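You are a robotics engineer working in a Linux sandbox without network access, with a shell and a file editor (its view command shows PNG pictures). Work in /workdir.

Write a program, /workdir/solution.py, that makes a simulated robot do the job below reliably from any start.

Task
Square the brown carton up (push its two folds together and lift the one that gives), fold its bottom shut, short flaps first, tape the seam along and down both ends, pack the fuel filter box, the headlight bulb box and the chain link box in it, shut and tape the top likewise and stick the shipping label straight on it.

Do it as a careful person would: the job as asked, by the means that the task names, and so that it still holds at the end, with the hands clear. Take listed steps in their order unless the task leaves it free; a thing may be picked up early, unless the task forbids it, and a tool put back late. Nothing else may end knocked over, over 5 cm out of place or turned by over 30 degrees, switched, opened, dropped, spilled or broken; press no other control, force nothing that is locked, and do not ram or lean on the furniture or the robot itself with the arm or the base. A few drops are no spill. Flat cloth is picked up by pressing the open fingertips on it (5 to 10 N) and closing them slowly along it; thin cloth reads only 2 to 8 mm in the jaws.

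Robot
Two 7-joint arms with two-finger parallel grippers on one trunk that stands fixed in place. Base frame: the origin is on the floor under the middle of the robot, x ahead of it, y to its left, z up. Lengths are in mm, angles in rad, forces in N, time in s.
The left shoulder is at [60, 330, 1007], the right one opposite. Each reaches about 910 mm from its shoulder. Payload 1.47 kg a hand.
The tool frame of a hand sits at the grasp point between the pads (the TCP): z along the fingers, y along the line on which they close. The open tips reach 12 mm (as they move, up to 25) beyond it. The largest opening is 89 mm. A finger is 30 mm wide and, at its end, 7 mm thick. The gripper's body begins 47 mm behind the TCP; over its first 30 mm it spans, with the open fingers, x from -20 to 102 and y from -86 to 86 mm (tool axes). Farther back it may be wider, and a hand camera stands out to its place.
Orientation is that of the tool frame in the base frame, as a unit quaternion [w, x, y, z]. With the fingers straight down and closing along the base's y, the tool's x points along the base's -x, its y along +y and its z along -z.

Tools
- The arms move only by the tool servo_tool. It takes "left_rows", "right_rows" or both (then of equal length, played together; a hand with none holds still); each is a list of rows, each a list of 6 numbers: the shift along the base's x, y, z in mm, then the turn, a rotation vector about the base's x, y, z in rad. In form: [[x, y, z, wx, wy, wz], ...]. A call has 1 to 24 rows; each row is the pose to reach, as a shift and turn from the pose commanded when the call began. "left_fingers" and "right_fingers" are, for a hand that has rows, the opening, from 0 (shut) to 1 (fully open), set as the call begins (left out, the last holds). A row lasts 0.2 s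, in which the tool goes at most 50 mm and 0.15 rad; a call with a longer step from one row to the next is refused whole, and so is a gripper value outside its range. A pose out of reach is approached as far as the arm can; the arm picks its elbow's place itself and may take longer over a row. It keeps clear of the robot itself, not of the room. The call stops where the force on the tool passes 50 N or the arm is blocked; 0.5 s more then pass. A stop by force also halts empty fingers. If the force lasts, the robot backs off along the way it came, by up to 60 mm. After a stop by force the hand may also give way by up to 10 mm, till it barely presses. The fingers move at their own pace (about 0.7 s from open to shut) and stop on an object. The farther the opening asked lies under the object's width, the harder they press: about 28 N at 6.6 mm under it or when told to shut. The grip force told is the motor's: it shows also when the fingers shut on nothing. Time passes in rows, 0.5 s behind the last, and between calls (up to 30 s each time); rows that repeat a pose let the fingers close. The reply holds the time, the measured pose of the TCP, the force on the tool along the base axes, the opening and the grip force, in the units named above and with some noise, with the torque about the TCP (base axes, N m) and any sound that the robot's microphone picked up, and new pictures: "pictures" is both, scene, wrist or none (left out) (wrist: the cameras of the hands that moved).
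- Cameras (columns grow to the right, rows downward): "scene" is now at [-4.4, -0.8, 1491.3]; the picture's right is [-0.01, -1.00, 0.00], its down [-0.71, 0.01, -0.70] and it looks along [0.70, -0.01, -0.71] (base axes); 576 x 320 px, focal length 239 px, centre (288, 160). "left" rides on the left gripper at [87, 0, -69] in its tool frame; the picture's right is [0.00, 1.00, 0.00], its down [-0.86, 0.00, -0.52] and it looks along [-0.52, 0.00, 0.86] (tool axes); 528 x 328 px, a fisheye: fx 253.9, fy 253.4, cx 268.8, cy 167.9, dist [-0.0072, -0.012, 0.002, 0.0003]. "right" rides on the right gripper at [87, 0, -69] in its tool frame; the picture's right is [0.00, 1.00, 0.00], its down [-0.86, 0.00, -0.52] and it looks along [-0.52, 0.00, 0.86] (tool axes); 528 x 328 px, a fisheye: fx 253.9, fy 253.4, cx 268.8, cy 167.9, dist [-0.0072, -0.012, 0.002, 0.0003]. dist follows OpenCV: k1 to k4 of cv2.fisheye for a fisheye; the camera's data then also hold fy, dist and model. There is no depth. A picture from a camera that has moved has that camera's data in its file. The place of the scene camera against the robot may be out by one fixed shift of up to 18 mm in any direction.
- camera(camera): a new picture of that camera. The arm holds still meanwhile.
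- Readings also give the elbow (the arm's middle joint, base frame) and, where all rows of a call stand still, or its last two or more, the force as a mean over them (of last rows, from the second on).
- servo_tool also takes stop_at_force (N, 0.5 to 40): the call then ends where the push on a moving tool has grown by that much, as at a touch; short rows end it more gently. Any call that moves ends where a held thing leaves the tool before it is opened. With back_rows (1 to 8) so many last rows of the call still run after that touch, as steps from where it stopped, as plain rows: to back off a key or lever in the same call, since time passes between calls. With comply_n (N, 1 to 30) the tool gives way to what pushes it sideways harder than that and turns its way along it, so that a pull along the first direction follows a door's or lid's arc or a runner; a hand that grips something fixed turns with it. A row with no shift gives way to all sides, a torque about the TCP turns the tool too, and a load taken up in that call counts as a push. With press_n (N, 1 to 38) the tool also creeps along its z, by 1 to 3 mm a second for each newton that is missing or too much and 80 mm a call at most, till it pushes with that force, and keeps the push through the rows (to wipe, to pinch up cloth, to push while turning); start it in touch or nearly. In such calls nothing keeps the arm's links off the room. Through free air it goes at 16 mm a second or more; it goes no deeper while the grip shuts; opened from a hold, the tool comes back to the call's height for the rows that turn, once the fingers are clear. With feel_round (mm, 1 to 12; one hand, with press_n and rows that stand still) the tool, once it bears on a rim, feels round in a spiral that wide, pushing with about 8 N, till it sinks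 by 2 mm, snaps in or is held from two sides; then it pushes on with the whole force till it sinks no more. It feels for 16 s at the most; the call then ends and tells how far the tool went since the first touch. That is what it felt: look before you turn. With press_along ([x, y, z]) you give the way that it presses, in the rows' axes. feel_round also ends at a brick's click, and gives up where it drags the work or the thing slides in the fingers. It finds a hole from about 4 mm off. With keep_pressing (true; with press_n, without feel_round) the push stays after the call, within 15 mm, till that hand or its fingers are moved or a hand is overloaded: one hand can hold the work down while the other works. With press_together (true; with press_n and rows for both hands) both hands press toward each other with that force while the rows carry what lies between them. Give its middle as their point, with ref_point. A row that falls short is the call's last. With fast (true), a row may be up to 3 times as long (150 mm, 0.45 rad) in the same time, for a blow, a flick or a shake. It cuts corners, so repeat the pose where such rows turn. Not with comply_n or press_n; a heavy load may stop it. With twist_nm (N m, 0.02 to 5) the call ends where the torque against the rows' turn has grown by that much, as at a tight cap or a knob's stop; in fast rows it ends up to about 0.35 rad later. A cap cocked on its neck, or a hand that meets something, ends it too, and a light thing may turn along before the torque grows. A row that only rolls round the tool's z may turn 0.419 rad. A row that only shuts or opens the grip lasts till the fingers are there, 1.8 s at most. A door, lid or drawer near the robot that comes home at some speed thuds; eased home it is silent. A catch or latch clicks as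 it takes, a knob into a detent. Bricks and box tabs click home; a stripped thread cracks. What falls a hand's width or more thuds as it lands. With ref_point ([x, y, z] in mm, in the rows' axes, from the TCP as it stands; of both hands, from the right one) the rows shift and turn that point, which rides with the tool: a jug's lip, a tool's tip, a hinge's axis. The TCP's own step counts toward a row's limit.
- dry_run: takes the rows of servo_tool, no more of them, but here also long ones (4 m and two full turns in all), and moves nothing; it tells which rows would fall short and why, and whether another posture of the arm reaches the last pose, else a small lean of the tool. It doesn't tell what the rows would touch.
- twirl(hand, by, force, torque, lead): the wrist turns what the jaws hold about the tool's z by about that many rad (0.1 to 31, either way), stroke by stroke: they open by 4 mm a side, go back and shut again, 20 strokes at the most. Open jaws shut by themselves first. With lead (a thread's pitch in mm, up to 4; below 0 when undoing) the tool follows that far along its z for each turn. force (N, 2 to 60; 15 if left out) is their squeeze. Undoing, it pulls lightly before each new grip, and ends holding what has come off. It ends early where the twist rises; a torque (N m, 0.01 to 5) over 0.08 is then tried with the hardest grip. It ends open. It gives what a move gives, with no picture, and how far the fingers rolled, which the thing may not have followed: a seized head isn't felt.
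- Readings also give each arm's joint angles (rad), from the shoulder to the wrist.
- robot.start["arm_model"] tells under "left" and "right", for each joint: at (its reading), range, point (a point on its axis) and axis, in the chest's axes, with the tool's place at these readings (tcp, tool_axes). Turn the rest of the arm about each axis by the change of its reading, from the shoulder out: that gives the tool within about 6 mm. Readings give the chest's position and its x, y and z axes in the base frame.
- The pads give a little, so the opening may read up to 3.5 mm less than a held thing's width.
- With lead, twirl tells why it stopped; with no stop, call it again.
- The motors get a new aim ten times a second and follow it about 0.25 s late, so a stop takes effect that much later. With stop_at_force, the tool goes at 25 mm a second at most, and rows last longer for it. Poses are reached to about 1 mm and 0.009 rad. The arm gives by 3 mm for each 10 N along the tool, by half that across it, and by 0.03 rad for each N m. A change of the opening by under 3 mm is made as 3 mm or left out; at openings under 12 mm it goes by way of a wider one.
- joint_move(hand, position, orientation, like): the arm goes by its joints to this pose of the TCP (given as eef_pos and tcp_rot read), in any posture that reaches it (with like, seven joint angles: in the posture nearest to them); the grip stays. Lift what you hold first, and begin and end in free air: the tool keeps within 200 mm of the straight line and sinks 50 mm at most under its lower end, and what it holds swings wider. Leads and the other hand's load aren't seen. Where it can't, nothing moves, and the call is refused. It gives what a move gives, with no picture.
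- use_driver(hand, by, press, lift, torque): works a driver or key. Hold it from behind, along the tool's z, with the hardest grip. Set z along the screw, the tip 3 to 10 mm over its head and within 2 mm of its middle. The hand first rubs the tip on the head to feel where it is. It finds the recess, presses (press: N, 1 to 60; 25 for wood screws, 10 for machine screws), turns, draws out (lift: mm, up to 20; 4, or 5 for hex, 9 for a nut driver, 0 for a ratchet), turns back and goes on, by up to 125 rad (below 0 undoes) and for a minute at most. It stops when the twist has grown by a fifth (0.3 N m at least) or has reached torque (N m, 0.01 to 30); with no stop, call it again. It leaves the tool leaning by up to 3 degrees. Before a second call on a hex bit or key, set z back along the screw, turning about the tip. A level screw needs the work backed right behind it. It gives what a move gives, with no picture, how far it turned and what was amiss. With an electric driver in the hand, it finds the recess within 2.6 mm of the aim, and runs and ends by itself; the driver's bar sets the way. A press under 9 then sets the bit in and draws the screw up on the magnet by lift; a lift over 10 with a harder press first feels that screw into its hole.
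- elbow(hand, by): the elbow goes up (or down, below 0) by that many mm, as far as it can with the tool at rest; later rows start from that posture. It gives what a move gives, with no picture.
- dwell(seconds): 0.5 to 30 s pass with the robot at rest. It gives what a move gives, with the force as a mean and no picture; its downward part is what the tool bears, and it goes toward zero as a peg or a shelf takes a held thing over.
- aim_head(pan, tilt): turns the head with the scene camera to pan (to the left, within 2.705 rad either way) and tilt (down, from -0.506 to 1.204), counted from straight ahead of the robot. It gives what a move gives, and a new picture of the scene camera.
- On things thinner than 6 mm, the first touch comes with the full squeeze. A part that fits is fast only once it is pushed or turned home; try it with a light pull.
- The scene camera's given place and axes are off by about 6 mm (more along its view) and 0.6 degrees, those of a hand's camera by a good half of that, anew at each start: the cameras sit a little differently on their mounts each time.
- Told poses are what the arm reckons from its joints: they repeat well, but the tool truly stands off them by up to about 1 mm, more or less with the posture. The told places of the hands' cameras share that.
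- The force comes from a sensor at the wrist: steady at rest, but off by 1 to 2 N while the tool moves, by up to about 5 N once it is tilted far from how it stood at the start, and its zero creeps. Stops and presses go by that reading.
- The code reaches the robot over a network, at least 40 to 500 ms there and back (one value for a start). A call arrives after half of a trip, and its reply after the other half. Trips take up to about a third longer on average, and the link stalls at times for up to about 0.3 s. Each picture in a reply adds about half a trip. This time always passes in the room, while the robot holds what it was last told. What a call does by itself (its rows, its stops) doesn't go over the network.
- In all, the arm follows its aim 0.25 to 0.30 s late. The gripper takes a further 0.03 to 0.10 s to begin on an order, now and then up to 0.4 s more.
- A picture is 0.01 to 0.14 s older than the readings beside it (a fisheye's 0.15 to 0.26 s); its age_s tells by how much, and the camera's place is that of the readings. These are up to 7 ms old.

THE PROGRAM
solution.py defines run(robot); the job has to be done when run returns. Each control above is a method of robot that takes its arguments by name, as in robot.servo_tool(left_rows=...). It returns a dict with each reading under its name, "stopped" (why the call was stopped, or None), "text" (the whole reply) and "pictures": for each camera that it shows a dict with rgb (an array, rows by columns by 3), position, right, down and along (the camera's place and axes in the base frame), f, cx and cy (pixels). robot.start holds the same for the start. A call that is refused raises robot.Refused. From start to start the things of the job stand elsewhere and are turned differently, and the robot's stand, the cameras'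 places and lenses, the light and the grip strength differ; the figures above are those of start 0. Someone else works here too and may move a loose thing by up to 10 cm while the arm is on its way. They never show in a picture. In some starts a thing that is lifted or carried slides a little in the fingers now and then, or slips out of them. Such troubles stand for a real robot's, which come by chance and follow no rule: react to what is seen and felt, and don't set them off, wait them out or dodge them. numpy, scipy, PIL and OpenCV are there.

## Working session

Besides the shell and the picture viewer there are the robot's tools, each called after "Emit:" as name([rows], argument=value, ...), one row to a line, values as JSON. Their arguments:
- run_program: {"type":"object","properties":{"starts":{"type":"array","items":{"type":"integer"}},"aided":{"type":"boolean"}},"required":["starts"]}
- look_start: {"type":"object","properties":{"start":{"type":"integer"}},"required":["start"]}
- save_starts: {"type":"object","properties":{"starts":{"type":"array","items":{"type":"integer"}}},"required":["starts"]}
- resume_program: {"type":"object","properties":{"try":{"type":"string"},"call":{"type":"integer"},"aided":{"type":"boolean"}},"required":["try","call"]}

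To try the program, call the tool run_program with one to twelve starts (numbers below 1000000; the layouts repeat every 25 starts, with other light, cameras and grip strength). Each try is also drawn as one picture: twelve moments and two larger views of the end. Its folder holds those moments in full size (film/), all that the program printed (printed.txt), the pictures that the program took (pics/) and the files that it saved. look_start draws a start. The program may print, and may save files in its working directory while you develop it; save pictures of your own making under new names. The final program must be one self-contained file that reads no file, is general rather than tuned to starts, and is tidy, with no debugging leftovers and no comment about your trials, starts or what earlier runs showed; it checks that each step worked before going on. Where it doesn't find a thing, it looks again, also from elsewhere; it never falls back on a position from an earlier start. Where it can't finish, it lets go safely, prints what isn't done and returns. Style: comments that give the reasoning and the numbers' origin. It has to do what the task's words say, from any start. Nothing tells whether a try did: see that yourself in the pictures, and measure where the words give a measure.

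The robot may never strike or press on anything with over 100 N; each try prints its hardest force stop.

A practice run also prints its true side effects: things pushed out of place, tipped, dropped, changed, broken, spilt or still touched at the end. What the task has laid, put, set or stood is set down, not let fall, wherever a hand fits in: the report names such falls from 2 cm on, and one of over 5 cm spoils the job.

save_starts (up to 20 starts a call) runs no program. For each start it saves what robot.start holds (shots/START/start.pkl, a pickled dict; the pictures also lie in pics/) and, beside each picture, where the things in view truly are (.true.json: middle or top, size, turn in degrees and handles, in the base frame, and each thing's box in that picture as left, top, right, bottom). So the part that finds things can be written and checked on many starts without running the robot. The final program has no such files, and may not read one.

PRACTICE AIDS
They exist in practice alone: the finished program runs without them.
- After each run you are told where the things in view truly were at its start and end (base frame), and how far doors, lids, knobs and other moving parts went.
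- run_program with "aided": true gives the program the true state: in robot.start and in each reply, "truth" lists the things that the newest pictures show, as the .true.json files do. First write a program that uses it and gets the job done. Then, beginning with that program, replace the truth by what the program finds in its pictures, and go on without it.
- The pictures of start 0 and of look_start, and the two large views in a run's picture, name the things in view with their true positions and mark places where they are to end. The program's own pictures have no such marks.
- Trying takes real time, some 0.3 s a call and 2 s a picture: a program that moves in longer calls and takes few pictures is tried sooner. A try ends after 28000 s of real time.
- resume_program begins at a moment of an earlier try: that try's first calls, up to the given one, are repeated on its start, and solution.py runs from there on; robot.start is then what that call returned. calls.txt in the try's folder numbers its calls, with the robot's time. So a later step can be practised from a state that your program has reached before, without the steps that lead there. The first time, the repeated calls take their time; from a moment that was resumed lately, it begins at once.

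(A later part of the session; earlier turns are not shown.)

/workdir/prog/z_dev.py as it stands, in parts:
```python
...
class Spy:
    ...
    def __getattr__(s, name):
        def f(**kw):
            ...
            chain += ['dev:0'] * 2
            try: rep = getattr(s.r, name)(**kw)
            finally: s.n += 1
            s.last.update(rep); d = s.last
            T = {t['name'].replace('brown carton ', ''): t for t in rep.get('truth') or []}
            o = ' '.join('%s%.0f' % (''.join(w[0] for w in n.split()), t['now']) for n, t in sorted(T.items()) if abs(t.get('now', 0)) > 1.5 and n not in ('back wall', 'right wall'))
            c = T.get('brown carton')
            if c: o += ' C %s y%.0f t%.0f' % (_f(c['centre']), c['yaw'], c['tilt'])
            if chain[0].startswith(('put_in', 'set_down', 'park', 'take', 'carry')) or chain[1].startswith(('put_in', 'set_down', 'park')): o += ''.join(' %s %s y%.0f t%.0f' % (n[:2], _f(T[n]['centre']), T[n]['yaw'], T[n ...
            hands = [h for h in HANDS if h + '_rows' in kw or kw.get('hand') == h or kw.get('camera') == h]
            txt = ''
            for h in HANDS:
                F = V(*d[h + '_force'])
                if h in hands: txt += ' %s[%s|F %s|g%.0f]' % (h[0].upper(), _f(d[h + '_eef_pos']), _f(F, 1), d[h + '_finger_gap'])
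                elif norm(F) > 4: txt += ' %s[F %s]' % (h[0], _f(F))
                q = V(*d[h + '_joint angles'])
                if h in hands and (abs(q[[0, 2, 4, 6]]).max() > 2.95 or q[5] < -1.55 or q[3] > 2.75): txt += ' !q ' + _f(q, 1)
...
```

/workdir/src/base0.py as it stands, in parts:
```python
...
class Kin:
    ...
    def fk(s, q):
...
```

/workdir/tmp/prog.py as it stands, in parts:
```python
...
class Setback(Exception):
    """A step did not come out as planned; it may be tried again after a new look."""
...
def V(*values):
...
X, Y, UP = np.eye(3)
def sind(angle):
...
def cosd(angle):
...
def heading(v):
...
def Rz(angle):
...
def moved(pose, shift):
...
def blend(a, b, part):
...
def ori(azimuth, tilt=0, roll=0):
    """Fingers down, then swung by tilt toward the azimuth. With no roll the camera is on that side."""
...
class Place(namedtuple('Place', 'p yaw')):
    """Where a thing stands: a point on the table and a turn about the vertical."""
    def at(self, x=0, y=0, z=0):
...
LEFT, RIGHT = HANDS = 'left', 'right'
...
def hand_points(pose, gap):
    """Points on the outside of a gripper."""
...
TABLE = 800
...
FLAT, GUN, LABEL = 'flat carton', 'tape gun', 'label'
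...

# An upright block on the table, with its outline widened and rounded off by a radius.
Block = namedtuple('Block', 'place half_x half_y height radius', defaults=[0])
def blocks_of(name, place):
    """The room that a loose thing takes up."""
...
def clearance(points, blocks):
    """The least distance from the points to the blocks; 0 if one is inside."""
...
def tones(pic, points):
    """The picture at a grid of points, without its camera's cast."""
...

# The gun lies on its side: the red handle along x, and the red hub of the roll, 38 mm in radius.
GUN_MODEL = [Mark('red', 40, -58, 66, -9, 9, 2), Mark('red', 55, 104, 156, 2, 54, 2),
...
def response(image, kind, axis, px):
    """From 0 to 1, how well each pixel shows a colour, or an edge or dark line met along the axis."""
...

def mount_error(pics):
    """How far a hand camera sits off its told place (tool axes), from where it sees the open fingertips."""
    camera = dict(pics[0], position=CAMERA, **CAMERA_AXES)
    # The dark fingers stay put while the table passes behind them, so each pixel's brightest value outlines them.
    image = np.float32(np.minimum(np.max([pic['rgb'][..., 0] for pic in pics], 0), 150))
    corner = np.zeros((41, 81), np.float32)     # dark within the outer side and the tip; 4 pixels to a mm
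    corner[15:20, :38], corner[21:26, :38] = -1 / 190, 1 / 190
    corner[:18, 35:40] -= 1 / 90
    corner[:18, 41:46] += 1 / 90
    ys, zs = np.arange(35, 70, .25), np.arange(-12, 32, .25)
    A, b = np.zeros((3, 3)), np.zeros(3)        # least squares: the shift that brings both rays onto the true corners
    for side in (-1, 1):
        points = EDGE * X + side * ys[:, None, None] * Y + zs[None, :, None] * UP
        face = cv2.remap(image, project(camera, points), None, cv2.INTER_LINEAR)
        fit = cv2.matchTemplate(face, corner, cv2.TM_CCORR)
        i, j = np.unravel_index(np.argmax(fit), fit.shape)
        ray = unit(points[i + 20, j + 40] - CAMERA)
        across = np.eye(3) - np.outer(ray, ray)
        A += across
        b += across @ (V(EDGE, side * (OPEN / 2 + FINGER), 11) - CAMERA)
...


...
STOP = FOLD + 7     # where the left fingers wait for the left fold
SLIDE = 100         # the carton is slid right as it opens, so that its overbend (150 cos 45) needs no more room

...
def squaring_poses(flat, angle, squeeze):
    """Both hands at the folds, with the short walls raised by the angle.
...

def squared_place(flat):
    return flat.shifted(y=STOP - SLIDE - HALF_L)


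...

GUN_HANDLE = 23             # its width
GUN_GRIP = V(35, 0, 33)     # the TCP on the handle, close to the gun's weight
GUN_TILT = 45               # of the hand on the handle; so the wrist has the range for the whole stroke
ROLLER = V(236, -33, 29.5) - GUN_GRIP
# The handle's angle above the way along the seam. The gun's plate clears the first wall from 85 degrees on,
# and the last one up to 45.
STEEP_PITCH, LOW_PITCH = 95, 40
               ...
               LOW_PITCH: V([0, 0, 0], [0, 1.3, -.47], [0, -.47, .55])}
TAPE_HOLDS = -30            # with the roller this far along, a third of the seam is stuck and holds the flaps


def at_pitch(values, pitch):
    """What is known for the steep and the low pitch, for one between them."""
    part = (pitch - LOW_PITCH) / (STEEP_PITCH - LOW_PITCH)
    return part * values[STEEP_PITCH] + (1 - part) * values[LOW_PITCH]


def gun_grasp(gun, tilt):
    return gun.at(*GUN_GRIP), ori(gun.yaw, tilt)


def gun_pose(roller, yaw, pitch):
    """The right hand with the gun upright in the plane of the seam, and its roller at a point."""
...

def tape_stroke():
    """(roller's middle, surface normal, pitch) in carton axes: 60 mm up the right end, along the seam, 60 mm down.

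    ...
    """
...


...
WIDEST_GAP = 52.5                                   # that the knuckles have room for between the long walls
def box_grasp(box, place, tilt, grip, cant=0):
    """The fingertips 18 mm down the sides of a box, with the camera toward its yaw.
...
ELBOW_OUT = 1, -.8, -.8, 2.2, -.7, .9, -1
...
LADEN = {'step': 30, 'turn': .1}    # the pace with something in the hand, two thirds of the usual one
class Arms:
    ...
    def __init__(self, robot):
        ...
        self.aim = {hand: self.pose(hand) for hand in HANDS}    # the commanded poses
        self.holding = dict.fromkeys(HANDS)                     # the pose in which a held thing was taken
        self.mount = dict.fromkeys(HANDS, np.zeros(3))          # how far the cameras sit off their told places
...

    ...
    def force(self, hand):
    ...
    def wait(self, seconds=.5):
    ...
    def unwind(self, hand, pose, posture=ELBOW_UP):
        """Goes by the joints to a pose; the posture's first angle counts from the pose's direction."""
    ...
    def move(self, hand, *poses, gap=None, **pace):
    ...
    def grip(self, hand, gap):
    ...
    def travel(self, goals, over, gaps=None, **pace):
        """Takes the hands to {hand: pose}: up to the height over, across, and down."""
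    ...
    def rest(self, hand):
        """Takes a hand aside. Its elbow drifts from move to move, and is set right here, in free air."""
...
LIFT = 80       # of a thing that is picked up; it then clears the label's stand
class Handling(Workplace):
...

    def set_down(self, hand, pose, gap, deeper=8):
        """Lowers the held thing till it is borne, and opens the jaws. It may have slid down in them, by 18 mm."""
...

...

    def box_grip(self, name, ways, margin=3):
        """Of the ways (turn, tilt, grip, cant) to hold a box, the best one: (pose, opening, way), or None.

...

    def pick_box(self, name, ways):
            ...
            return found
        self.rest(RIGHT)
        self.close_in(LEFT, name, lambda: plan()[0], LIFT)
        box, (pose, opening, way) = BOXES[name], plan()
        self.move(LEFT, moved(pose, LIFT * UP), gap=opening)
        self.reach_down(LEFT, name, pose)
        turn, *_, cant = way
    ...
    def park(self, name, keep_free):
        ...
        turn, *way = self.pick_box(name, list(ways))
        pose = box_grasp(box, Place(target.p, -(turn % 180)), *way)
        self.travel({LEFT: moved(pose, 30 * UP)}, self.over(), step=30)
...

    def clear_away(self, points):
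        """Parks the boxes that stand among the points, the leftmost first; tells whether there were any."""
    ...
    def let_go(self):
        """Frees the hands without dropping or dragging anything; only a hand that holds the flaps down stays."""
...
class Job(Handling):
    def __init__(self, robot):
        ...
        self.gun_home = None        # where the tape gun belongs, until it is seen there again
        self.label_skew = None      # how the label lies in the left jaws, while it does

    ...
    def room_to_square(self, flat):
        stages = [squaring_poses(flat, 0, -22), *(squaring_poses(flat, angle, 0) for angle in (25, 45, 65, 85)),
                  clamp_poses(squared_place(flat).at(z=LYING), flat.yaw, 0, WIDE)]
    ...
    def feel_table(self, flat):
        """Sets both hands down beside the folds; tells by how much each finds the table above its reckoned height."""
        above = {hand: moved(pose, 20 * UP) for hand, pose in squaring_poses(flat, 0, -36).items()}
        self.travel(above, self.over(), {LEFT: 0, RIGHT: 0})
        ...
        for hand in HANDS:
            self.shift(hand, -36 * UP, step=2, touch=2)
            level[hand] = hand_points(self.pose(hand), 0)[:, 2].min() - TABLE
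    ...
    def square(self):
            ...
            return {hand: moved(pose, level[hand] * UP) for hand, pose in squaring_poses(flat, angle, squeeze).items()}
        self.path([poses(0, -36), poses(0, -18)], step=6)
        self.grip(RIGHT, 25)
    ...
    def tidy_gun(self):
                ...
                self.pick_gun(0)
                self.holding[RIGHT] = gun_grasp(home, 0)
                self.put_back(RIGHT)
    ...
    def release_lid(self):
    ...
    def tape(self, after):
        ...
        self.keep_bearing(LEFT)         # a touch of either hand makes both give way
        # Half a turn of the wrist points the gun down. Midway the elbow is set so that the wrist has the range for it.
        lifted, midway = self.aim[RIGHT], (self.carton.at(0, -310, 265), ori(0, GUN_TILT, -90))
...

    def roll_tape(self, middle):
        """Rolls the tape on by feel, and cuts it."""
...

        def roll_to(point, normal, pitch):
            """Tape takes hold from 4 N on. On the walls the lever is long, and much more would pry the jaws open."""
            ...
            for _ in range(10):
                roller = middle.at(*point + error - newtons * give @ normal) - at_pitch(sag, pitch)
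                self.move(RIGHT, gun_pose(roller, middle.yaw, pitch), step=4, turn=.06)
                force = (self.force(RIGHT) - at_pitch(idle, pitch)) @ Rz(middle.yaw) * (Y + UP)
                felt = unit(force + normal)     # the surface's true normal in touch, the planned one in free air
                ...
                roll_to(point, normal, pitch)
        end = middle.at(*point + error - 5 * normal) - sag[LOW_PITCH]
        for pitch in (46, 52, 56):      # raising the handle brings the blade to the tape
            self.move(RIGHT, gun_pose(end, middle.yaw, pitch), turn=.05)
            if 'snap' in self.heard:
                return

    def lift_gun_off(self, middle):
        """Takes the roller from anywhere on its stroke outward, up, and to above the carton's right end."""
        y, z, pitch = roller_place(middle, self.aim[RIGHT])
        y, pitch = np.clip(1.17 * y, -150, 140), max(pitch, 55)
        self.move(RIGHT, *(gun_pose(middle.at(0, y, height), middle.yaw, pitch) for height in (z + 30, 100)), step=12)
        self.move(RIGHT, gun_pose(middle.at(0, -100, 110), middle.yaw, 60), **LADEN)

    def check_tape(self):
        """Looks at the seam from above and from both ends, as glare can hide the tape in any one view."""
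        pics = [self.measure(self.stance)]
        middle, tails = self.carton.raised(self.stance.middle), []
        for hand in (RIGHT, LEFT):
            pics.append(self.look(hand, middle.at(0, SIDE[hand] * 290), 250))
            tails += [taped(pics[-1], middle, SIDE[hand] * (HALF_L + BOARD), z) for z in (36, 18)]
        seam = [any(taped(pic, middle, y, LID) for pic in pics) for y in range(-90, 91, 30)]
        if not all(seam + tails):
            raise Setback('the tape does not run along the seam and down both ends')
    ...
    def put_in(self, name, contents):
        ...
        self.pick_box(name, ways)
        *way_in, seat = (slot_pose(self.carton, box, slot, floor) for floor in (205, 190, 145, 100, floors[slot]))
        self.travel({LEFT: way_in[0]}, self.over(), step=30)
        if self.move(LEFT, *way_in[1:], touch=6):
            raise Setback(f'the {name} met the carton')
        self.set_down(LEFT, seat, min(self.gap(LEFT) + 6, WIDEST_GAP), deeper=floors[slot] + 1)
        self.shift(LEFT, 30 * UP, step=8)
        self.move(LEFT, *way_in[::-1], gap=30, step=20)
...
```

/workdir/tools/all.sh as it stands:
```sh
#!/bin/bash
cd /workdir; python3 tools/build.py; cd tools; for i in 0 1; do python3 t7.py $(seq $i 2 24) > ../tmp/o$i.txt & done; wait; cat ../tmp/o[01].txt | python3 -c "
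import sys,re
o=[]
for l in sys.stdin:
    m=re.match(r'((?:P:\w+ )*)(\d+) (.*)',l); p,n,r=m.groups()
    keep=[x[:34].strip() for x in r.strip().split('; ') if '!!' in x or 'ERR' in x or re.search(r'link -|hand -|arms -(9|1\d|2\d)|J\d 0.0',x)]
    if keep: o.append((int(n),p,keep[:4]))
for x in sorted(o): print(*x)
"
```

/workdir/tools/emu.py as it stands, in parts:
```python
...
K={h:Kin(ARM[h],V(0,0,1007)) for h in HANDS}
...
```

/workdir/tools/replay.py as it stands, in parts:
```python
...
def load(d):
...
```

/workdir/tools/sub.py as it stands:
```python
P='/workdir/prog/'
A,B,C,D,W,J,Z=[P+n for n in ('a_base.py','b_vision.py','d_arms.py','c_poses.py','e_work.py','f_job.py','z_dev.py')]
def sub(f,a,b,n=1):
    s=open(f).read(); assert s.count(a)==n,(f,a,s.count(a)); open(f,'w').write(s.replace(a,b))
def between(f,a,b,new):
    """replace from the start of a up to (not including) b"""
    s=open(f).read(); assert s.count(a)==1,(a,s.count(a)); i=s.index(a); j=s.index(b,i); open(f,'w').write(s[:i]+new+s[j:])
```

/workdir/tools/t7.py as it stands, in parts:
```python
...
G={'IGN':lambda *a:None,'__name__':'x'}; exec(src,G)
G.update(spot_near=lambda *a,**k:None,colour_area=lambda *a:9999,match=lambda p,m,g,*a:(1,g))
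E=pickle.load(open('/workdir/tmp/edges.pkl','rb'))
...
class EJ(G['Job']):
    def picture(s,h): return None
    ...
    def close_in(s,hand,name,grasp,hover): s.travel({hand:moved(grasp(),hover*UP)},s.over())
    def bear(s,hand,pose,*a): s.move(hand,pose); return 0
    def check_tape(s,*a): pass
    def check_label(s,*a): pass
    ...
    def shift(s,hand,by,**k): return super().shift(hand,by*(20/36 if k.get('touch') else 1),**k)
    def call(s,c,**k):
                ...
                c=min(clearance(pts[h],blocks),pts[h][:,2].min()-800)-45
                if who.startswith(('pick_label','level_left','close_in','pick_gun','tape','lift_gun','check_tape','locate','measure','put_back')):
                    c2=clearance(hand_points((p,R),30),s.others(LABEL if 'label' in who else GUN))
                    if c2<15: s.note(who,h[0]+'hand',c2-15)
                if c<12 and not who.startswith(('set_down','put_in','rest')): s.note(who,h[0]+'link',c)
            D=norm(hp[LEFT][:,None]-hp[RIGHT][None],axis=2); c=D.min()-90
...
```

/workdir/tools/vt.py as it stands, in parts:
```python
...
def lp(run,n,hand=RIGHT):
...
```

```bash
cd /workdir/tools; cat > seat.py <<'EOF'
from vt import *
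HUB=V(130,27,55); 
def gun_seat(pic,pose,rad=37.5,hub=HUB,slides=np.arange(-16,100,1.),droops=np.arange(-6,20,.5)):
    rim=V(*[(cosd(a),sind(a),0) for a in range(0,360,10)])
    seats=list(itertools.product(slides,droops,(-3,-2,-1,0,1,2,3)))
    red=[response(tones(pic,V(*[(hub+r*rim+(s,a,0)-GUN_GRIP)@ori(0,45+t)@pose[1].T+pose[0] for s,t,a in seats])),'red',0,1).mean(1) for r in (rad-3,rad-1,rad+1,rad+3)]
    sc=(red[0]+red[1]-red[2]-red[3])/2; i=np.argmax(sc); return sc[i],seats[i]
def pose_of(r):
    w,x,y,z=r['right_tcp_rot']; return V(*r['right_eef_pos']),Rotation.from_quat([x,y,z,w]).as_matrix()
if __name__=='__main__':
  for d in sorted(glob.glob('/workdir/runs/056*'))[:8]:
    o=[]; run=d.split('/')[-1]
    for n,c,r,T in pickle.load(open(d+'/recs.pkl','rb')):
        g=T.get('red tape gun')
        if c[0].startswith('picture') and g and r['right_gripper_force']>12 and r['right_finger_gap']>15 and len(o)<2:
            p,R=pose_of(r); s,seat=gun_seat(lp(run,n)[0],(p,R),slides=np.arange(-8,8,1.))
            o.append('%d true %s est %.2f %s'%(n,((R@ori(0,45).T).T@(V(*g['centre'])-p)+GUN_GRIP-(93.5,17,29)).round(),s,V(*seat)))
    print(run,'; '.join(o))
EOF
python3 seat.py; python3 - <<'EOF'
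from vt import *
gun=Place(V(569.1,-609.2,800),10.7); flat=Place(V(656.2,-249.4,800),5.3)
for sq,gap,dz in ((-22,25,0),(-36,25,0),(-36,0,0),(-36,0,-7)):
    pose=moved(squaring_poses(flat,0,sq)[RIGHT],dz*UP); print(sq,gap,dz,pose[0],clearance(hand_points(pose,gap),blocks_of(GUN,gun)),hand_points(pose,gap)[:,2].min())
EOF
grep -h 'feel_table.*R\[' ../runs/058*/log.txt | cut -c1-70 | head -12
```

```text
056_start50 149 true [ 2. -1. -0.] est 0.96 [2.  2.5 0. ]; 158 true [ 2.  2. -2.] est 0.95 [2. 3. 0.]
056_start53 166 true [ 2. -1.  0.] est 0.84 [2.  1.5 0. ]; 175 true [ 3.  1. -1.] est 0.82 [1. 2. 1.]
056_start54 152 true [ 0.  0. -0.] est 0.81 [ 1.   1.5 -1. ]; 161 true [-0.  0. -1.] est 0.83 [ 0.   1.5 -1. ]
056_start55 147 true [-1.  0.  0.] est 0.94 [0.  1.5 0. ]; 156 true [0. 0. 0.] est 0.94 [-1.  1.  0.]
056_start56 153 true [3. 1. 1.] est 0.85 [2. 2. 0.]; 162 true [ 3.  0. -1.] est 0.83 [3. 2. 1.]
056_start57 214 true [ 1. -0. -0.] est 0.92 [ 0.   1.5 -1. ]; 223 true [ 2. -0.  0.] est 1.00 [1. 1. 0.]
056_start60 173 true [ 1. -0. -0.] est 0.86 [0. 1. 1.]; 182 true [1. 1. 0.] est 0.91 [1. 1. 1.]
056_start62 164 true [-0. -0.  0.] est 0.88 [0. 2. 0.]; 173 true [-1.  1.  0.] est 0.87 [-1.   1.5  0. ]
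-22 25 0 [ 673.7 -438.   837.1] 6.963314422290864 807.6882666842823
-36 25 0 [ 675.  -452.   837.1] 0.0 807.6882666842823
-36 0 0 [ 675.  -452.   837.1] 2.3070611761480677 811.4869614800658
-36 0 -7 [ 675.  -452.   830.1] 0.0 804.4869614800658
. 64 feel_table:1196 trav  L[622,-43,846|F -0.1,0.1,0.2|g0] R[436,-400
 66 feel_table:1199   R[436,-400,825|F 0.2,0.1,0.7|g0]   touch
. 72 feel_table:1196 trav  L[390,-50,846|F 0.1,-0.2,-0.2|g0] R[409,-45
 74 feel_table:1199   R[410,-452,825|F -0.2,0.2,0.4|g0]   touch
. 69 feel_table:1196 trav  L[612,-150,846|F 0.0,-0.4,0.2|g0] R[609,-55
 71 feel_table:1199   R[609,-553,825|F 0.0,-0.3,0.7|g0]   touch
. 63 feel_table:1196 trav  L[512,-60,846|F 0.4,-0.2,-0.1|g0] R[510,-46
 65 feel_table:1199   R[510,-463,824|F -0.2,-0.1,0.9|g0]   touch
. 63 feel_table:1196 trav  L[638,-50,846|F 0.0,0.1,-0.2|g0] R[676,-452
 65 feel_table:1199   R[676,-451,832|F -0.1,0.2,0.3|g0]   touch
. 76 feel_table:1196 trav  L[637,-51,845|F -0.3,0.2,0.0|g0] R[674,-452
 78 feel_table:1199   R[674,-453,832|F -0.4,0.4,0.8|g0]   touch
```

```bash
cd /workdir/tools; python3 - <<'EOF'
from emu import *
import glob
np.set_printoptions(precision=2,suppress=True,linewidth=200)
for run in ('058_start122','058_start132','058_start121','058_start104'):
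    recs=pickle.load(open('/workdir/runs/%s/recs.pkl'%run,'rb')); k=0
    for i,(n,c,r,T) in enumerate(recs):
        names=[x.split(':')[0] for x in c]
        if names[:2]==['unwind','tape'] and k<2:
            k+=1; a,b=V(*recs[i-1][2]['right_joint angles']),V(*r['right_joint angles'])
            nose=[]
            for t in np.linspace(0,1,7):
                p,R=K[RIGHT].fk(a+(b-a)*t)[:2]; nose.append(p+R@ori(0,45).T@ROLLER)
            nose=V(*nose)-nose[0]
            print(run[-3:],n,a,recs[i-1][2]['right_elbow'][2],'->',b,r['right_elbow'][2],'nose dev',nose[3].round())
        if names[:2]==['take','pick_gun'] and k<1: print('  lifted',V(*r['right_joint angles']),r['right_elbow'])
        if names[:1]==['weigh_gun'] and k<2: print('  weigh',V(*r['right_joint angles']),r['right_elbow'])
print(K[RIGHT].rng.T)
EOF
```

```text
  lifted [ 0.91 -0.56 -1.66  2.39  0.32  0.23 -1.29] [3.1, -487.9, 1252.1]
122 152 [ 0.21 -0.87 -0.76  2.63 -0.36  0.5  -1.87] 1225.0 -> [ 0.57 -1.21 -0.97  2.56 -0.97  0.79 -1.44] 1139.2 nose dev [-8. 13.  6.]
  weigh [ 0.5  -1.1  -0.76  2.77 -1.78  0.9  -2.74] [-136.2, -479.0, 1173.9]
  weigh [ 0.74 -1.27 -0.72  2.59 -0.97  0.95 -2.62] [-115.0, -537.2, 1131.1]
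122 223 [ 0.54 -1.   -0.63  2.24 -0.58  0.99 -1.5 ] 1201.0 -> [ 0.31 -0.88 -0.55  2.25 -0.32  0.9  -1.71] 1228.9 nose dev [-3.  2.  1.]
  lifted [-0.01  0.66 -0.93  1.76  1.52  1.05 -1.82] [264.0, -375.0, 1219.0]
132 194 [ 0.31 -0.39 -0.7   2.39  0.2   0.33 -2.18] 1294.0 -> [ 0.88 -0.85 -1.18  2.32 -0.94  0.55 -1.37] 1216.0 nose dev [-12.  15.  29.]
  weigh [ 0.75 -0.61 -0.94  2.44 -1.86  0.71 -2.49] [-15.0, -458.2, 1264.8]
  weigh [ 0.99 -0.92 -0.96  2.34 -1.    0.73 -2.61] [-22.0, -534.1, 1207.9]
132 265 [ 0.84 -0.74 -0.87  2.02 -0.63  0.85 -1.45] 1247.0 -> [ 0.87 -0.75 -0.89  2.02 -0.64  0.86 -1.45] 1243.0 nose dev [-1. -0. -3.]
  lifted [ 0.95 -0.58 -1.51  2.47  0.36  0.35 -1.45] [12.1, -488.0, 1254.8]
  lifted [ 0.36  0.34 -0.91  1.92  0.3   1.04 -1.44] [194.9, -323.0, 1272.0]
  lifted [ 0.97 -0.57 -1.52  2.44  0.36  0.38 -1.48] [15.0, -488.0, 1255.0]
121 213 [ 0.36 -0.68 -0.84  2.51 -0.28  0.41 -1.9 ] 1257.0 -> [ 0.74 -1.08 -1.08  2.43 -1.03  0.7  -1.37] 1167.9 nose dev [-9. 14. 12.]
  weigh [ 0.64 -0.87 -0.86  2.61 -1.85  0.85 -2.61] [-78.0, -483.1, 1221.9]
  weigh [ 0.87 -1.12 -0.84  2.46 -1.02  0.87 -2.61] [-70.0, -545.1, 1165.9]
  lifted [ 1.05 -0.44 -1.43  2.62  0.34 -0.1  -0.95] [46.2, -459.0, 1274.9]
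104 144 [ 0.43 -0.67 -0.82  2.52 -0.41  0.38 -1.7 ] 1259.1 -> [ 0.73 -0.95 -1.03  2.46 -0.98  0.61 -1.31] 1200.0 nose dev [-6.  8.  7.]
  weigh [ 0.66 -0.78 -0.79  2.6  -1.81  0.83 -2.53] [-58.9, -468.9, 1241.9]
  weigh [ 0.9  -1.02 -0.82  2.46 -1.    0.8  -2.55] [-54.0, -534.0, 1192.0]
104 217 [ 0.72 -0.84 -0.72  2.15 -0.64  0.9  -1.4 ] 1231.0 -> [ 0.65 -0.8  -0.69  2.15 -0.56  0.86 -1.46] 1241.0 nose dev [ 0.  0. -1.]
[[-3.05 -2.02 -3.05 -0.05 -3.05 -1.66 -3.05]
 [ 3.05  2.06  3.05  3.16  3.05  3.11  3.05]]
```

```bash
cd /workdir; cp -r prog prog_v4; cd tools; python3 - <<'EOF'
from sub import *
# things
sub(A,'''# An upright block on the table''','''# The gun lies on its side, with x along its handle toward the nose. It is gripped close to its weight.
GUN_HANDLE = 23                 # its width
GUN_GRIP = V(35, 0, 33)
HUB, HUB_RADIUS = V(130, 27, 52.5), 37.5
ROLLER = V(236, -33, 29.5)
# How the gun sits in the jaws: slid so far toward its nose, and with the hand tilted so much toward it.
Seat = namedtuple('Seat', 'slide tilt')

# An upright block on the table''')
sub(B,'''def mount_error(pics):''','''def gun_seat(pic, pose):
    """How the gun sits in a hand: the seat that lays the outline of its red parts best on the picture."""
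    normals = [V(cosd(angle), sind(angle), 0) for angle in range(60, 301, 10)]      # the hub's far rim is out of view
    rim = [(HUB + HUB_RADIUS * normal, normal) for normal in normals]
    rim += [(V(68, y, 39), X) for y in range(-8, 9, 2)]                             # the handle's front end
    rim += [(V(x, side * GUN_HANDLE / 2, 38), side * Y) for x in (56, 60, 64) for side in (-1, 1)]
    points = V(*(point + out * normal - GUN_GRIP for point, normal in rim for out in (-2.5, -1, 1, 2.5)))
    seats = [Seat(slide, tilt) for slide in range(-10, 100) for tilt in range(40, 66)]
    scores = []
    for play in (-2, 0, 2):     # sideways in the jaws
        placed = V(*((points + V(seat.slide, play, 0)) @ ori(0, seat.tilt) for seat in seats)) @ pose[1].T + pose[0]
        scores.append(response(tones(pic, placed), 'red', 0, 1) @ np.tile([1, 1, -1, -1], len(rim)))
    return seats[np.argmax(np.max(scores, 0))]


def mount_error(pics):''')
sub(B,"# The gun lies on its side: the red handle along x, and the red hub of the roll, 38 mm in radius.","# The gun's red handle, and the red hub of its roll.")
between(D,"GUN_HANDLE = 23","# The handle's angle above","GUN_TILT = 45               # of the hand on the handle; so the wrist has the range for the whole stroke\n")
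between(D,"def gun_grasp(gun, tilt):","def tape_stroke",'''def gun_grasp(gun, seat):
    """The right hand on the gun where it lies."""
    return gun_hand((gun.at(*ROLLER), Rz(gun.yaw)), seat)


def gun_hand(gun_pose, seat):
    """The hand's pose for a pose of the gun, which is that of its roller."""
    roller, axes = gun_pose
    return roller - axes @ (ROLLER - GUN_GRIP + seat.slide * X), axes @ ori(0, seat.tilt)


def held_gun(pose, seat):
    """The converse of gun_hand."""
    axes = pose[1] @ ori(0, seat.tilt).T
    return pose[0] + axes @ (ROLLER - GUN_GRIP + seat.slide * X), axes


def on_seam(middle, y, z, pitch):
    """The gun upright in the plane of the seam, with its roller at (y, z)."""
    nose = -(cosd(pitch) * Y + sind(pitch) * UP)
    return middle.at(0, y, z), Rz(middle.yaw) @ np.column_stack([nose, np.cross(-X, nose), -X])


''')
sub(D,'''holds the flaps


def at_pitch''','''holds the flaps
# Half a turn of the wrist stands the gun on its nose; this is midway, where the arm has the most range. The roller
# stays just over the table all the while, so that the heavy gun can't fall far.
HALF_RAISED = V(610, -680, TABLE + 50), ori(0, GUN_TILT, -90) @ ori(0, GUN_TILT).T


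def at_pitch''')
# squaring: the real feeling pose
sub(J,'''        stages = [squaring_poses(flat, 0, -22), *(squaring_poses(flat, angle, 0) for angle in (25, 45, 65, 85)),''','''        stages = [feeling_poses(flat), *(squaring_poses(flat, angle, 0) for angle in (0, 25, 45, 65, 85)),''')
sub(D,'''def squared_place(flat):''','''def feeling_poses(flat):
    """Both hands on the table beside the folds, with the right one far enough off for its jaws to open."""
    poses = squaring_poses(flat, 0, -APART)
    return {hand: moved(pose, (TABLE - hand_points(pose, 0)[:, 2].min()) * UP) for hand, pose in poses.items()}


def squared_place(flat):''')
sub(D,"SLIDE = 100  ","APART = 36          # and how far off their fold the right ones start\nSLIDE = 100  ")
sub(J,"for hand, pose in squaring_poses(flat, 0, -36).items()}","for hand, pose in feeling_poses(flat).items()}")
sub(J,"self.shift(hand, -36 * UP, step=2, touch=2)","self.shift(hand, -30 * UP, step=2, touch=2)")
sub(J,"[poses(0, -36), poses(0, -18)]","[poses(0, -APART), poses(0, -APART / 2)]")
# setting down
between(W,"    def set_down(self","    def box_grip",'''    def lower(self, hand, pose, deeper=8):
        """Lowers the held thing till it is borne; tells whether that was at the pose, or 18 mm above after a slide."""
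        self.wait()
        borne = (self.move(hand, moved(pose, 10 * UP), touch=6)
                 or self.move(hand, moved(pose, -deeper * UP), step=2, touch=3))
        return borne and self.pose(hand)[0][2] - pose[0][2] < 18

    def release(self, hand, gap):
        self.holding[hand] = None
        self.grip(hand, gap)

    def put_back(self, hand):
        """Sets the held thing, if any, down in its place: a box over the carton, the gun low beside it."""
        pose = self.holding[hand]
        if pose:
            over, play = (self.over(), 14) if hand == LEFT else (0, 35)
            self.travel({hand: moved(pose, 40 * UP)}, over, **LADEN)
            self.lower(hand, pose)
            self.release(hand, self.gap(hand) + play)
            self.shift(hand, LIFT * UP)

''')
between(W,"        pose = box_grasp(box, Place(target.p, -(turn % 180)), *way)","    def clear_away",'''        self.holding[LEFT] = box_grasp(box, Place(target.p, -(turn % 180)), *way)
        self.put_back(LEFT)
        self.places[name] = target

''')
sub(C,"# the pose in which a held thing was taken","# the pose in which to put a held thing back")
sub(J,'''        *way_in, seat = (slot''','''        *way_in, goal = (slot''')
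between(J,"        if self.move(LEFT, *way_in[1:], touch=6):","        self.shift(LEFT, 30 * UP, step=8)",'''        if self.move(LEFT, *way_in[1:], touch=6) or not self.lower(LEFT, goal, deeper=floors[slot] + 1):
            raise Setback(f'the {name} does not come to rest where it should')
        self.release(LEFT, min(self.gap(LEFT) + 6, WIDEST_GAP))
''')
# gun
sub(J,"        self.label_skew = None      # how the label lies in the left jaws, while it does","        self.seat = None            # how it sits in the right jaws\n        self.label_skew = None      # how the label lies in the left jaws, while it does")
sub(J,'''        self.rest(RIGHT)
        self.close_in(RIGHT, GUN, lambda: gun_grasp(self.places[GUN], tilt), 130)
        pose = gun_grasp(self.places[GUN], tilt)
''','''        self.rest(RIGHT)
        self.seat = Seat(0, tilt)
        self.close_in(RIGHT, GUN, lambda: gun_grasp(self.places[GUN], self.seat), 130)
        pose = gun_grasp(self.places[GUN], self.seat)
''')
sub(J,"gun_grasp(home, 0)","gun_grasp(home, self.seat)")
between(J,"        # Half a turn of the wrist points the gun down.","    def roll_tape",'''        self.carry_gun(HALF_RAISED)
        self.unwind(RIGHT, self.aim[RIGHT], ELBOW_OUT)
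        try:
            self.roll_tape(middle)
        finally:
            with contextlib.suppress(Setback):      # a gun lost on the way back is fetched later
                self.return_gun(middle)
        self.let_go()
        self.release_lid()
        self.stance = after
        self.check_tape()

    def carry_gun(self, *goals, pace=LADEN):
        """Takes the gun through its poses, turning it about its roller, and sees how it then sits in the jaws.

        Its nose sinks by up to 10 degrees in a weak grip, which would put the roller 35 mm beside the seam.
        """
        legs = itertools.pairwise([held_gun(self.aim[RIGHT], self.seat), *goals])
        way = [blend(*leg, part) for leg in legs for part in (.25, .5, .75, 1)]
        self.move(RIGHT, *(gun_hand(pose, self.seat) for pose in way), **pace)
        self.seat = gun_seat(self.picture(RIGHT), self.pose(RIGHT))

    def weigh_gun(self, middle):
        """What the gun's weight does to the force and to the arm at both ends of its range of pitch: (idle, sag).

        It ends with the roller 30 mm off the start of its stroke.
        """
        ways = {LOW_PITCH: [(HALF_RAISED[0], on_seam(middle, 0, 0, LOW_PITCH)[1])],
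                STEEP_PITCH: [on_seam(self.carton, -200, 38, STEEP_PITCH), on_seam(middle, -150, -10, STEEP_PITCH)]}
        idle, sag = {}, {}
        for pitch, way in ways.items():
            self.carry_gun(*way)
            idle[pitch], sag[pitch] = self.force(RIGHT), self.pose(RIGHT)[0] - self.aim[RIGHT][0]
        if self.seat.slide > 15:        # the longer lever would pry the jaws open
            raise Setback('the tape gun has slid in the jaws')
        return idle, sag

''')
sub(J,'''                roller = middle.at(*point + error - newtons * give @ normal) - at_pitch(sag, pitch)
                self.move(RIGHT, gun_pose(roller, middle.yaw, pitch), step=4, turn=.06)
''','''                self.move(RIGHT, hand_pose(point - newtons * give @ normal, pitch), step=4, turn=.06)
''')
sub(J,'''        def roll_to(point, normal, pitch):''','''        def hand_pose(point, pitch):
            return moved(gun_hand(on_seam(middle, *(point + error)[1:], pitch), self.seat), -at_pitch(sag, pitch))

        def roll_to(point, normal, pitch):''')
between(J,"        end = middle.at(*point + error - 5","    def check_tape",'''        for pitch in (46, 52, 56):      # raising the handle brings the blade to the tape
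            self.move(RIGHT, hand_pose(point - 5 * normal, pitch), turn=.05)
            if 'snap' in self.heard:
                return

    def return_gun(self, middle):
        """Takes the gun from anywhere on its stroke outward, over the carton, down beside it, and to its place."""
        if not self.holding[RIGHT]:
            return
        roller, axes = held_gun(self.aim[RIGHT], self.seat)
        (_, y, z), handle = (roller - middle.p) @ Rz(middle.yaw), -axes[:, 0] @ Rz(middle.yaw)
        y, pitch = np.clip(1.17 * y, -150, 140), max(heading(handle[1:]), 55)
        self.carry_gun(on_seam(middle, y, z + 30, pitch), pace={'step': 12})
        if y > -125:
            self.carry_gun(on_seam(middle, y, 100, pitch), on_seam(middle, -200, 100, 85))
        self.carry_gun(on_seam(self.carton, -200, 38, 85), HALF_RAISED)
        self.unwind(RIGHT, self.aim[RIGHT])
        self.holding[RIGHT] = gun_grasp(self.gun_home, self.seat)
        self.move(RIGHT, moved(self.holding[RIGHT], 50 * UP), **LADEN)

''')
EOF
sed -i "s/^G.update(spot_near/TILT=[45]\nG.update(gun_seat=lambda *a:G['Seat'](0,TILT[0]),spot_near/; s/'tape','lift_gun'/'tape','return_gun','carry_gun'/; s/'set_down','put_in'/'lower','release','put_in'/" t7.py; sed -i "s/'set_down'/'lower', 'release'/g" ../prog/z_dev.py; python3 build.py; python3 lint.py; ./all.sh; cat t9.py
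```

```text
unused ['run', '_']
undefined ['why'] []
long [] 1646 lines
0 P:head P:chai  ['4:carry_gun:1454 rJ7 0.05', '4:return_gun:1519 rJ7 0.05', '12:carry_gun:1454 rJ7 0.05', '12:return_gun:1519 rJ7 0.05']
1  ['4:carry_gun:1454 rJ7 0.05', '4:return_gun:1519 rJ7 0.051', '12:carry_gun:1454 rJ7 0.05', '12:return_gun:1519 rJ7 0.051']
2  ['4:carry_gun:1454 rJ7 0.05', '4:return_gun:1519 rJ7 0.051', '12:carry_gun:1454 rJ7 0.05', '12:return_gun:1519 rJ7 0.051']
3 P:fuel P:chai  ['4:carry_gun:1454 rJ7 0.05', '4:return_gun:1519 rJ7 0.05', '12:carry_gun:1454 rJ7 0.05', '12:return_gun:1519 rJ7 0.05']
4 P:chai  ['4:carry_gun:1454 rJ7 0.05', '4:return_gun:1519 rJ7 0.052', '12:carry_gun:1454 rJ7 0.05', '12:return_gun:1519 rJ7 0.052']
5 P:fuel  ['4:carry_gun:1454 rJ7 0.05', '4:return_gun:1519 rJ7 0.051', '12:carry_gun:1454 rJ7 0.05', '12:return_gun:1519 rJ7 0.051']
6  ['4:carry_gun:1454 rJ7 0.05', '4:return_gun:1519 rJ7 0.051', '12:carry_gun:1454 rJ7 0.05', '12:return_gun:1519 rJ7 0.051']
7 P:head P:chai  ['4:carry_gun:1454 rJ7 0.05', '4:return_gun:1519 rJ7 0.05', '12:carry_gun:1454 rJ7 0.05', '12:return_gun:1519 rJ7 0.05']
8 P:fuel  ['4:carry_gun:1454 rJ7 0.05', '4:return_gun:1519 rJ7 0.051', '10:close_in:30 lhand -0.28', '12:carry_gun:1454 rJ7 0.05']
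9 P:fuel  ['4:carry_gun:1454 rJ7 0.05', '4:return_gun:1519 rJ7 0.051', '12:carry_gun:1454 rJ7 0.05', '12:return_gun:1519 rJ7 0.051']
10 P:head P:chai  ['4:carry_gun:1454 rJ7 0.05', '4:return_gun:1519 rJ7 0.051', '12:carry_gun:1454 rJ7 0.05', '12:return_gun:1519 rJ7 0.051']
11  ['4:carry_gun:1454 rJ7 0.05', '4:return_gun:1519 rJ7 0.05', '12:carry_gun:1454 rJ7 0.05', '12:return_gun:1519 rJ7 0.05']
12 P:fuel P:head  ['4:carry_gun:1454 rJ7 0.05', '4:return_gun:1519 rJ7 0.05', '12:carry_gun:1454 rJ7 0.05', '12:return_gun:1519 rJ7 0.05']
13  ['4:carry_gun:1454 rJ7 0.05', '4:return_gun:1519 rJ7 0.051', '12:carry_gun:1454 rJ7 0.05', '12:return_gun:1519 rJ7 0.051']
14 P:fuel  ['4:carry_gun:1454 rJ7 0.05', '4:return_gun:1519 rJ7 0.05', '12:carry_gun:1454 rJ7 0.05', '12:return_gun:1519 rJ7 0.05']
15 P:fuel  ['4:carry_gun:1454 rJ7 0.05', '4:return_gun:1519 rJ7 0.052', '12:carry_gun:1454 rJ7 0.05', '12:return_gun:1519 rJ7 0.052']
16 P:fuel  ['4:carry_gun:1454 rJ7 0.05', '4:return_gun:1519 rJ7 0.051', '12:carry_gun:1454 rJ7 0.05', '12:return_gun:1519 rJ7 0.051']
17  ['4:carry_gun:1454 rJ7 0.05', '4:return_gun:1519 rJ7 0.05', '12:carry_gun:1454 rJ7 0.05', '12:return_gun:1519 rJ7 0.05']
18  ['4:carry_gun:1454 rJ7 0.05', '4:return_gun:1519 rJ7 0.052', '12:carry_gun:1454 rJ7 0.05', '12:return_gun:1519 rJ7 0.052']
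19  ['4:carry_gun:1454 rJ7 0.05', '4:return_gun:1519 rJ7 0.051', '12:carry_gun:1454 rJ7 0.05', '12:return_gun:1519 rJ7 0.051']
20  ['4:carry_gun:1454 rJ7 0.05', '4:return_gun:1519 rJ7 0.051', '12:carry_gun:1454 rJ7 0.05', '12:return_gun:1519 rJ7 0.051']
21 P:fuel  ['4:carry_gun:1454 rJ7 0.05', '4:return_gun:1519 rJ7 0.051', '12:carry_gun:1454 rJ7 0.05', '12:return_gun:1519 rJ7 0.051']
22  ['4:carry_gun:1454 rJ7 0.05', '4:return_gun:1519 rJ7 0.051', '12:carry_gun:1454 rJ7 0.05', '12:return_gun:1519 rJ7 0.051']
23 P:fuel  ['4:carry_gun:1454 rJ7 0.05', '4:return_gun:1519 rJ7 0.05', '12:carry_gun:1454 rJ7 0.05', '12:return_gun:1519 rJ7 0.05']
24 P:fuel  ['4:carry_gun:1454 rJ7 0.05', '4:return_gun:1519 rJ7 0.051', '12:carry_gun:1454 rJ7 0.05', '12:return_gun:1519 rJ7 0.051']
"""stage tests from cached states"""
from t7 import *
import os,copy
def pk(v):
    if isinstance(v, dict): return {k: pk(x) for k, x in v.items()}
    return ('Place', v.p, v.yaw) if isinstance(v, G['Place']) else v
def up_(v):
    if isinstance(v, dict): return {k: up_(x) for k, x in v.items()}
    return G['Place'](v[1], v[2]) if isinstance(v, tuple) and len(v) == 3 and isinstance(v[0], str) else v
def fresh():
    return EJ(Emu({h:K[h].ik(*REST[h],ELBOW_UP,pull=0)[0] for h in HANDS}))
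def cache():
    S={}
    for n in range(25):
        for last in (1,2):
            j=sim(n,last)[1]; S[n,last]=pk({k:j.__dict__[k] for k in ('places','carton','height','near_edge','left_edge','bench')})
    pickle.dump(S,open('/workdir/tmp/states.pkl','wb'))
if not os.path.exists('/workdir/tmp/states.pkl'): cache()
S=pickle.load(open('/workdir/tmp/states.pkl','rb'))
def stage(n,steps,after=2,height=None,drop=()):
    j=fresh(); j.__dict__.update(up_(S[n,after])); j.notes={}
    if height: j.height=height
    for d in drop: j.places.pop(d)
    for i in steps:
        try: j.steps()[i][1]()
        except G['Setback'] as e: j.notes[str(e),'ERR']=(-999,'')
    return j
def worst(j,key):
    l=[(v[0],k,v[1]) for k,v in j.notes.items() if k[1].startswith(key)]
    return min(l) if l else None
def show(w): return '-' if not w else '%s %s %.2g %s'%(*w[1],w[0],w[2])
```

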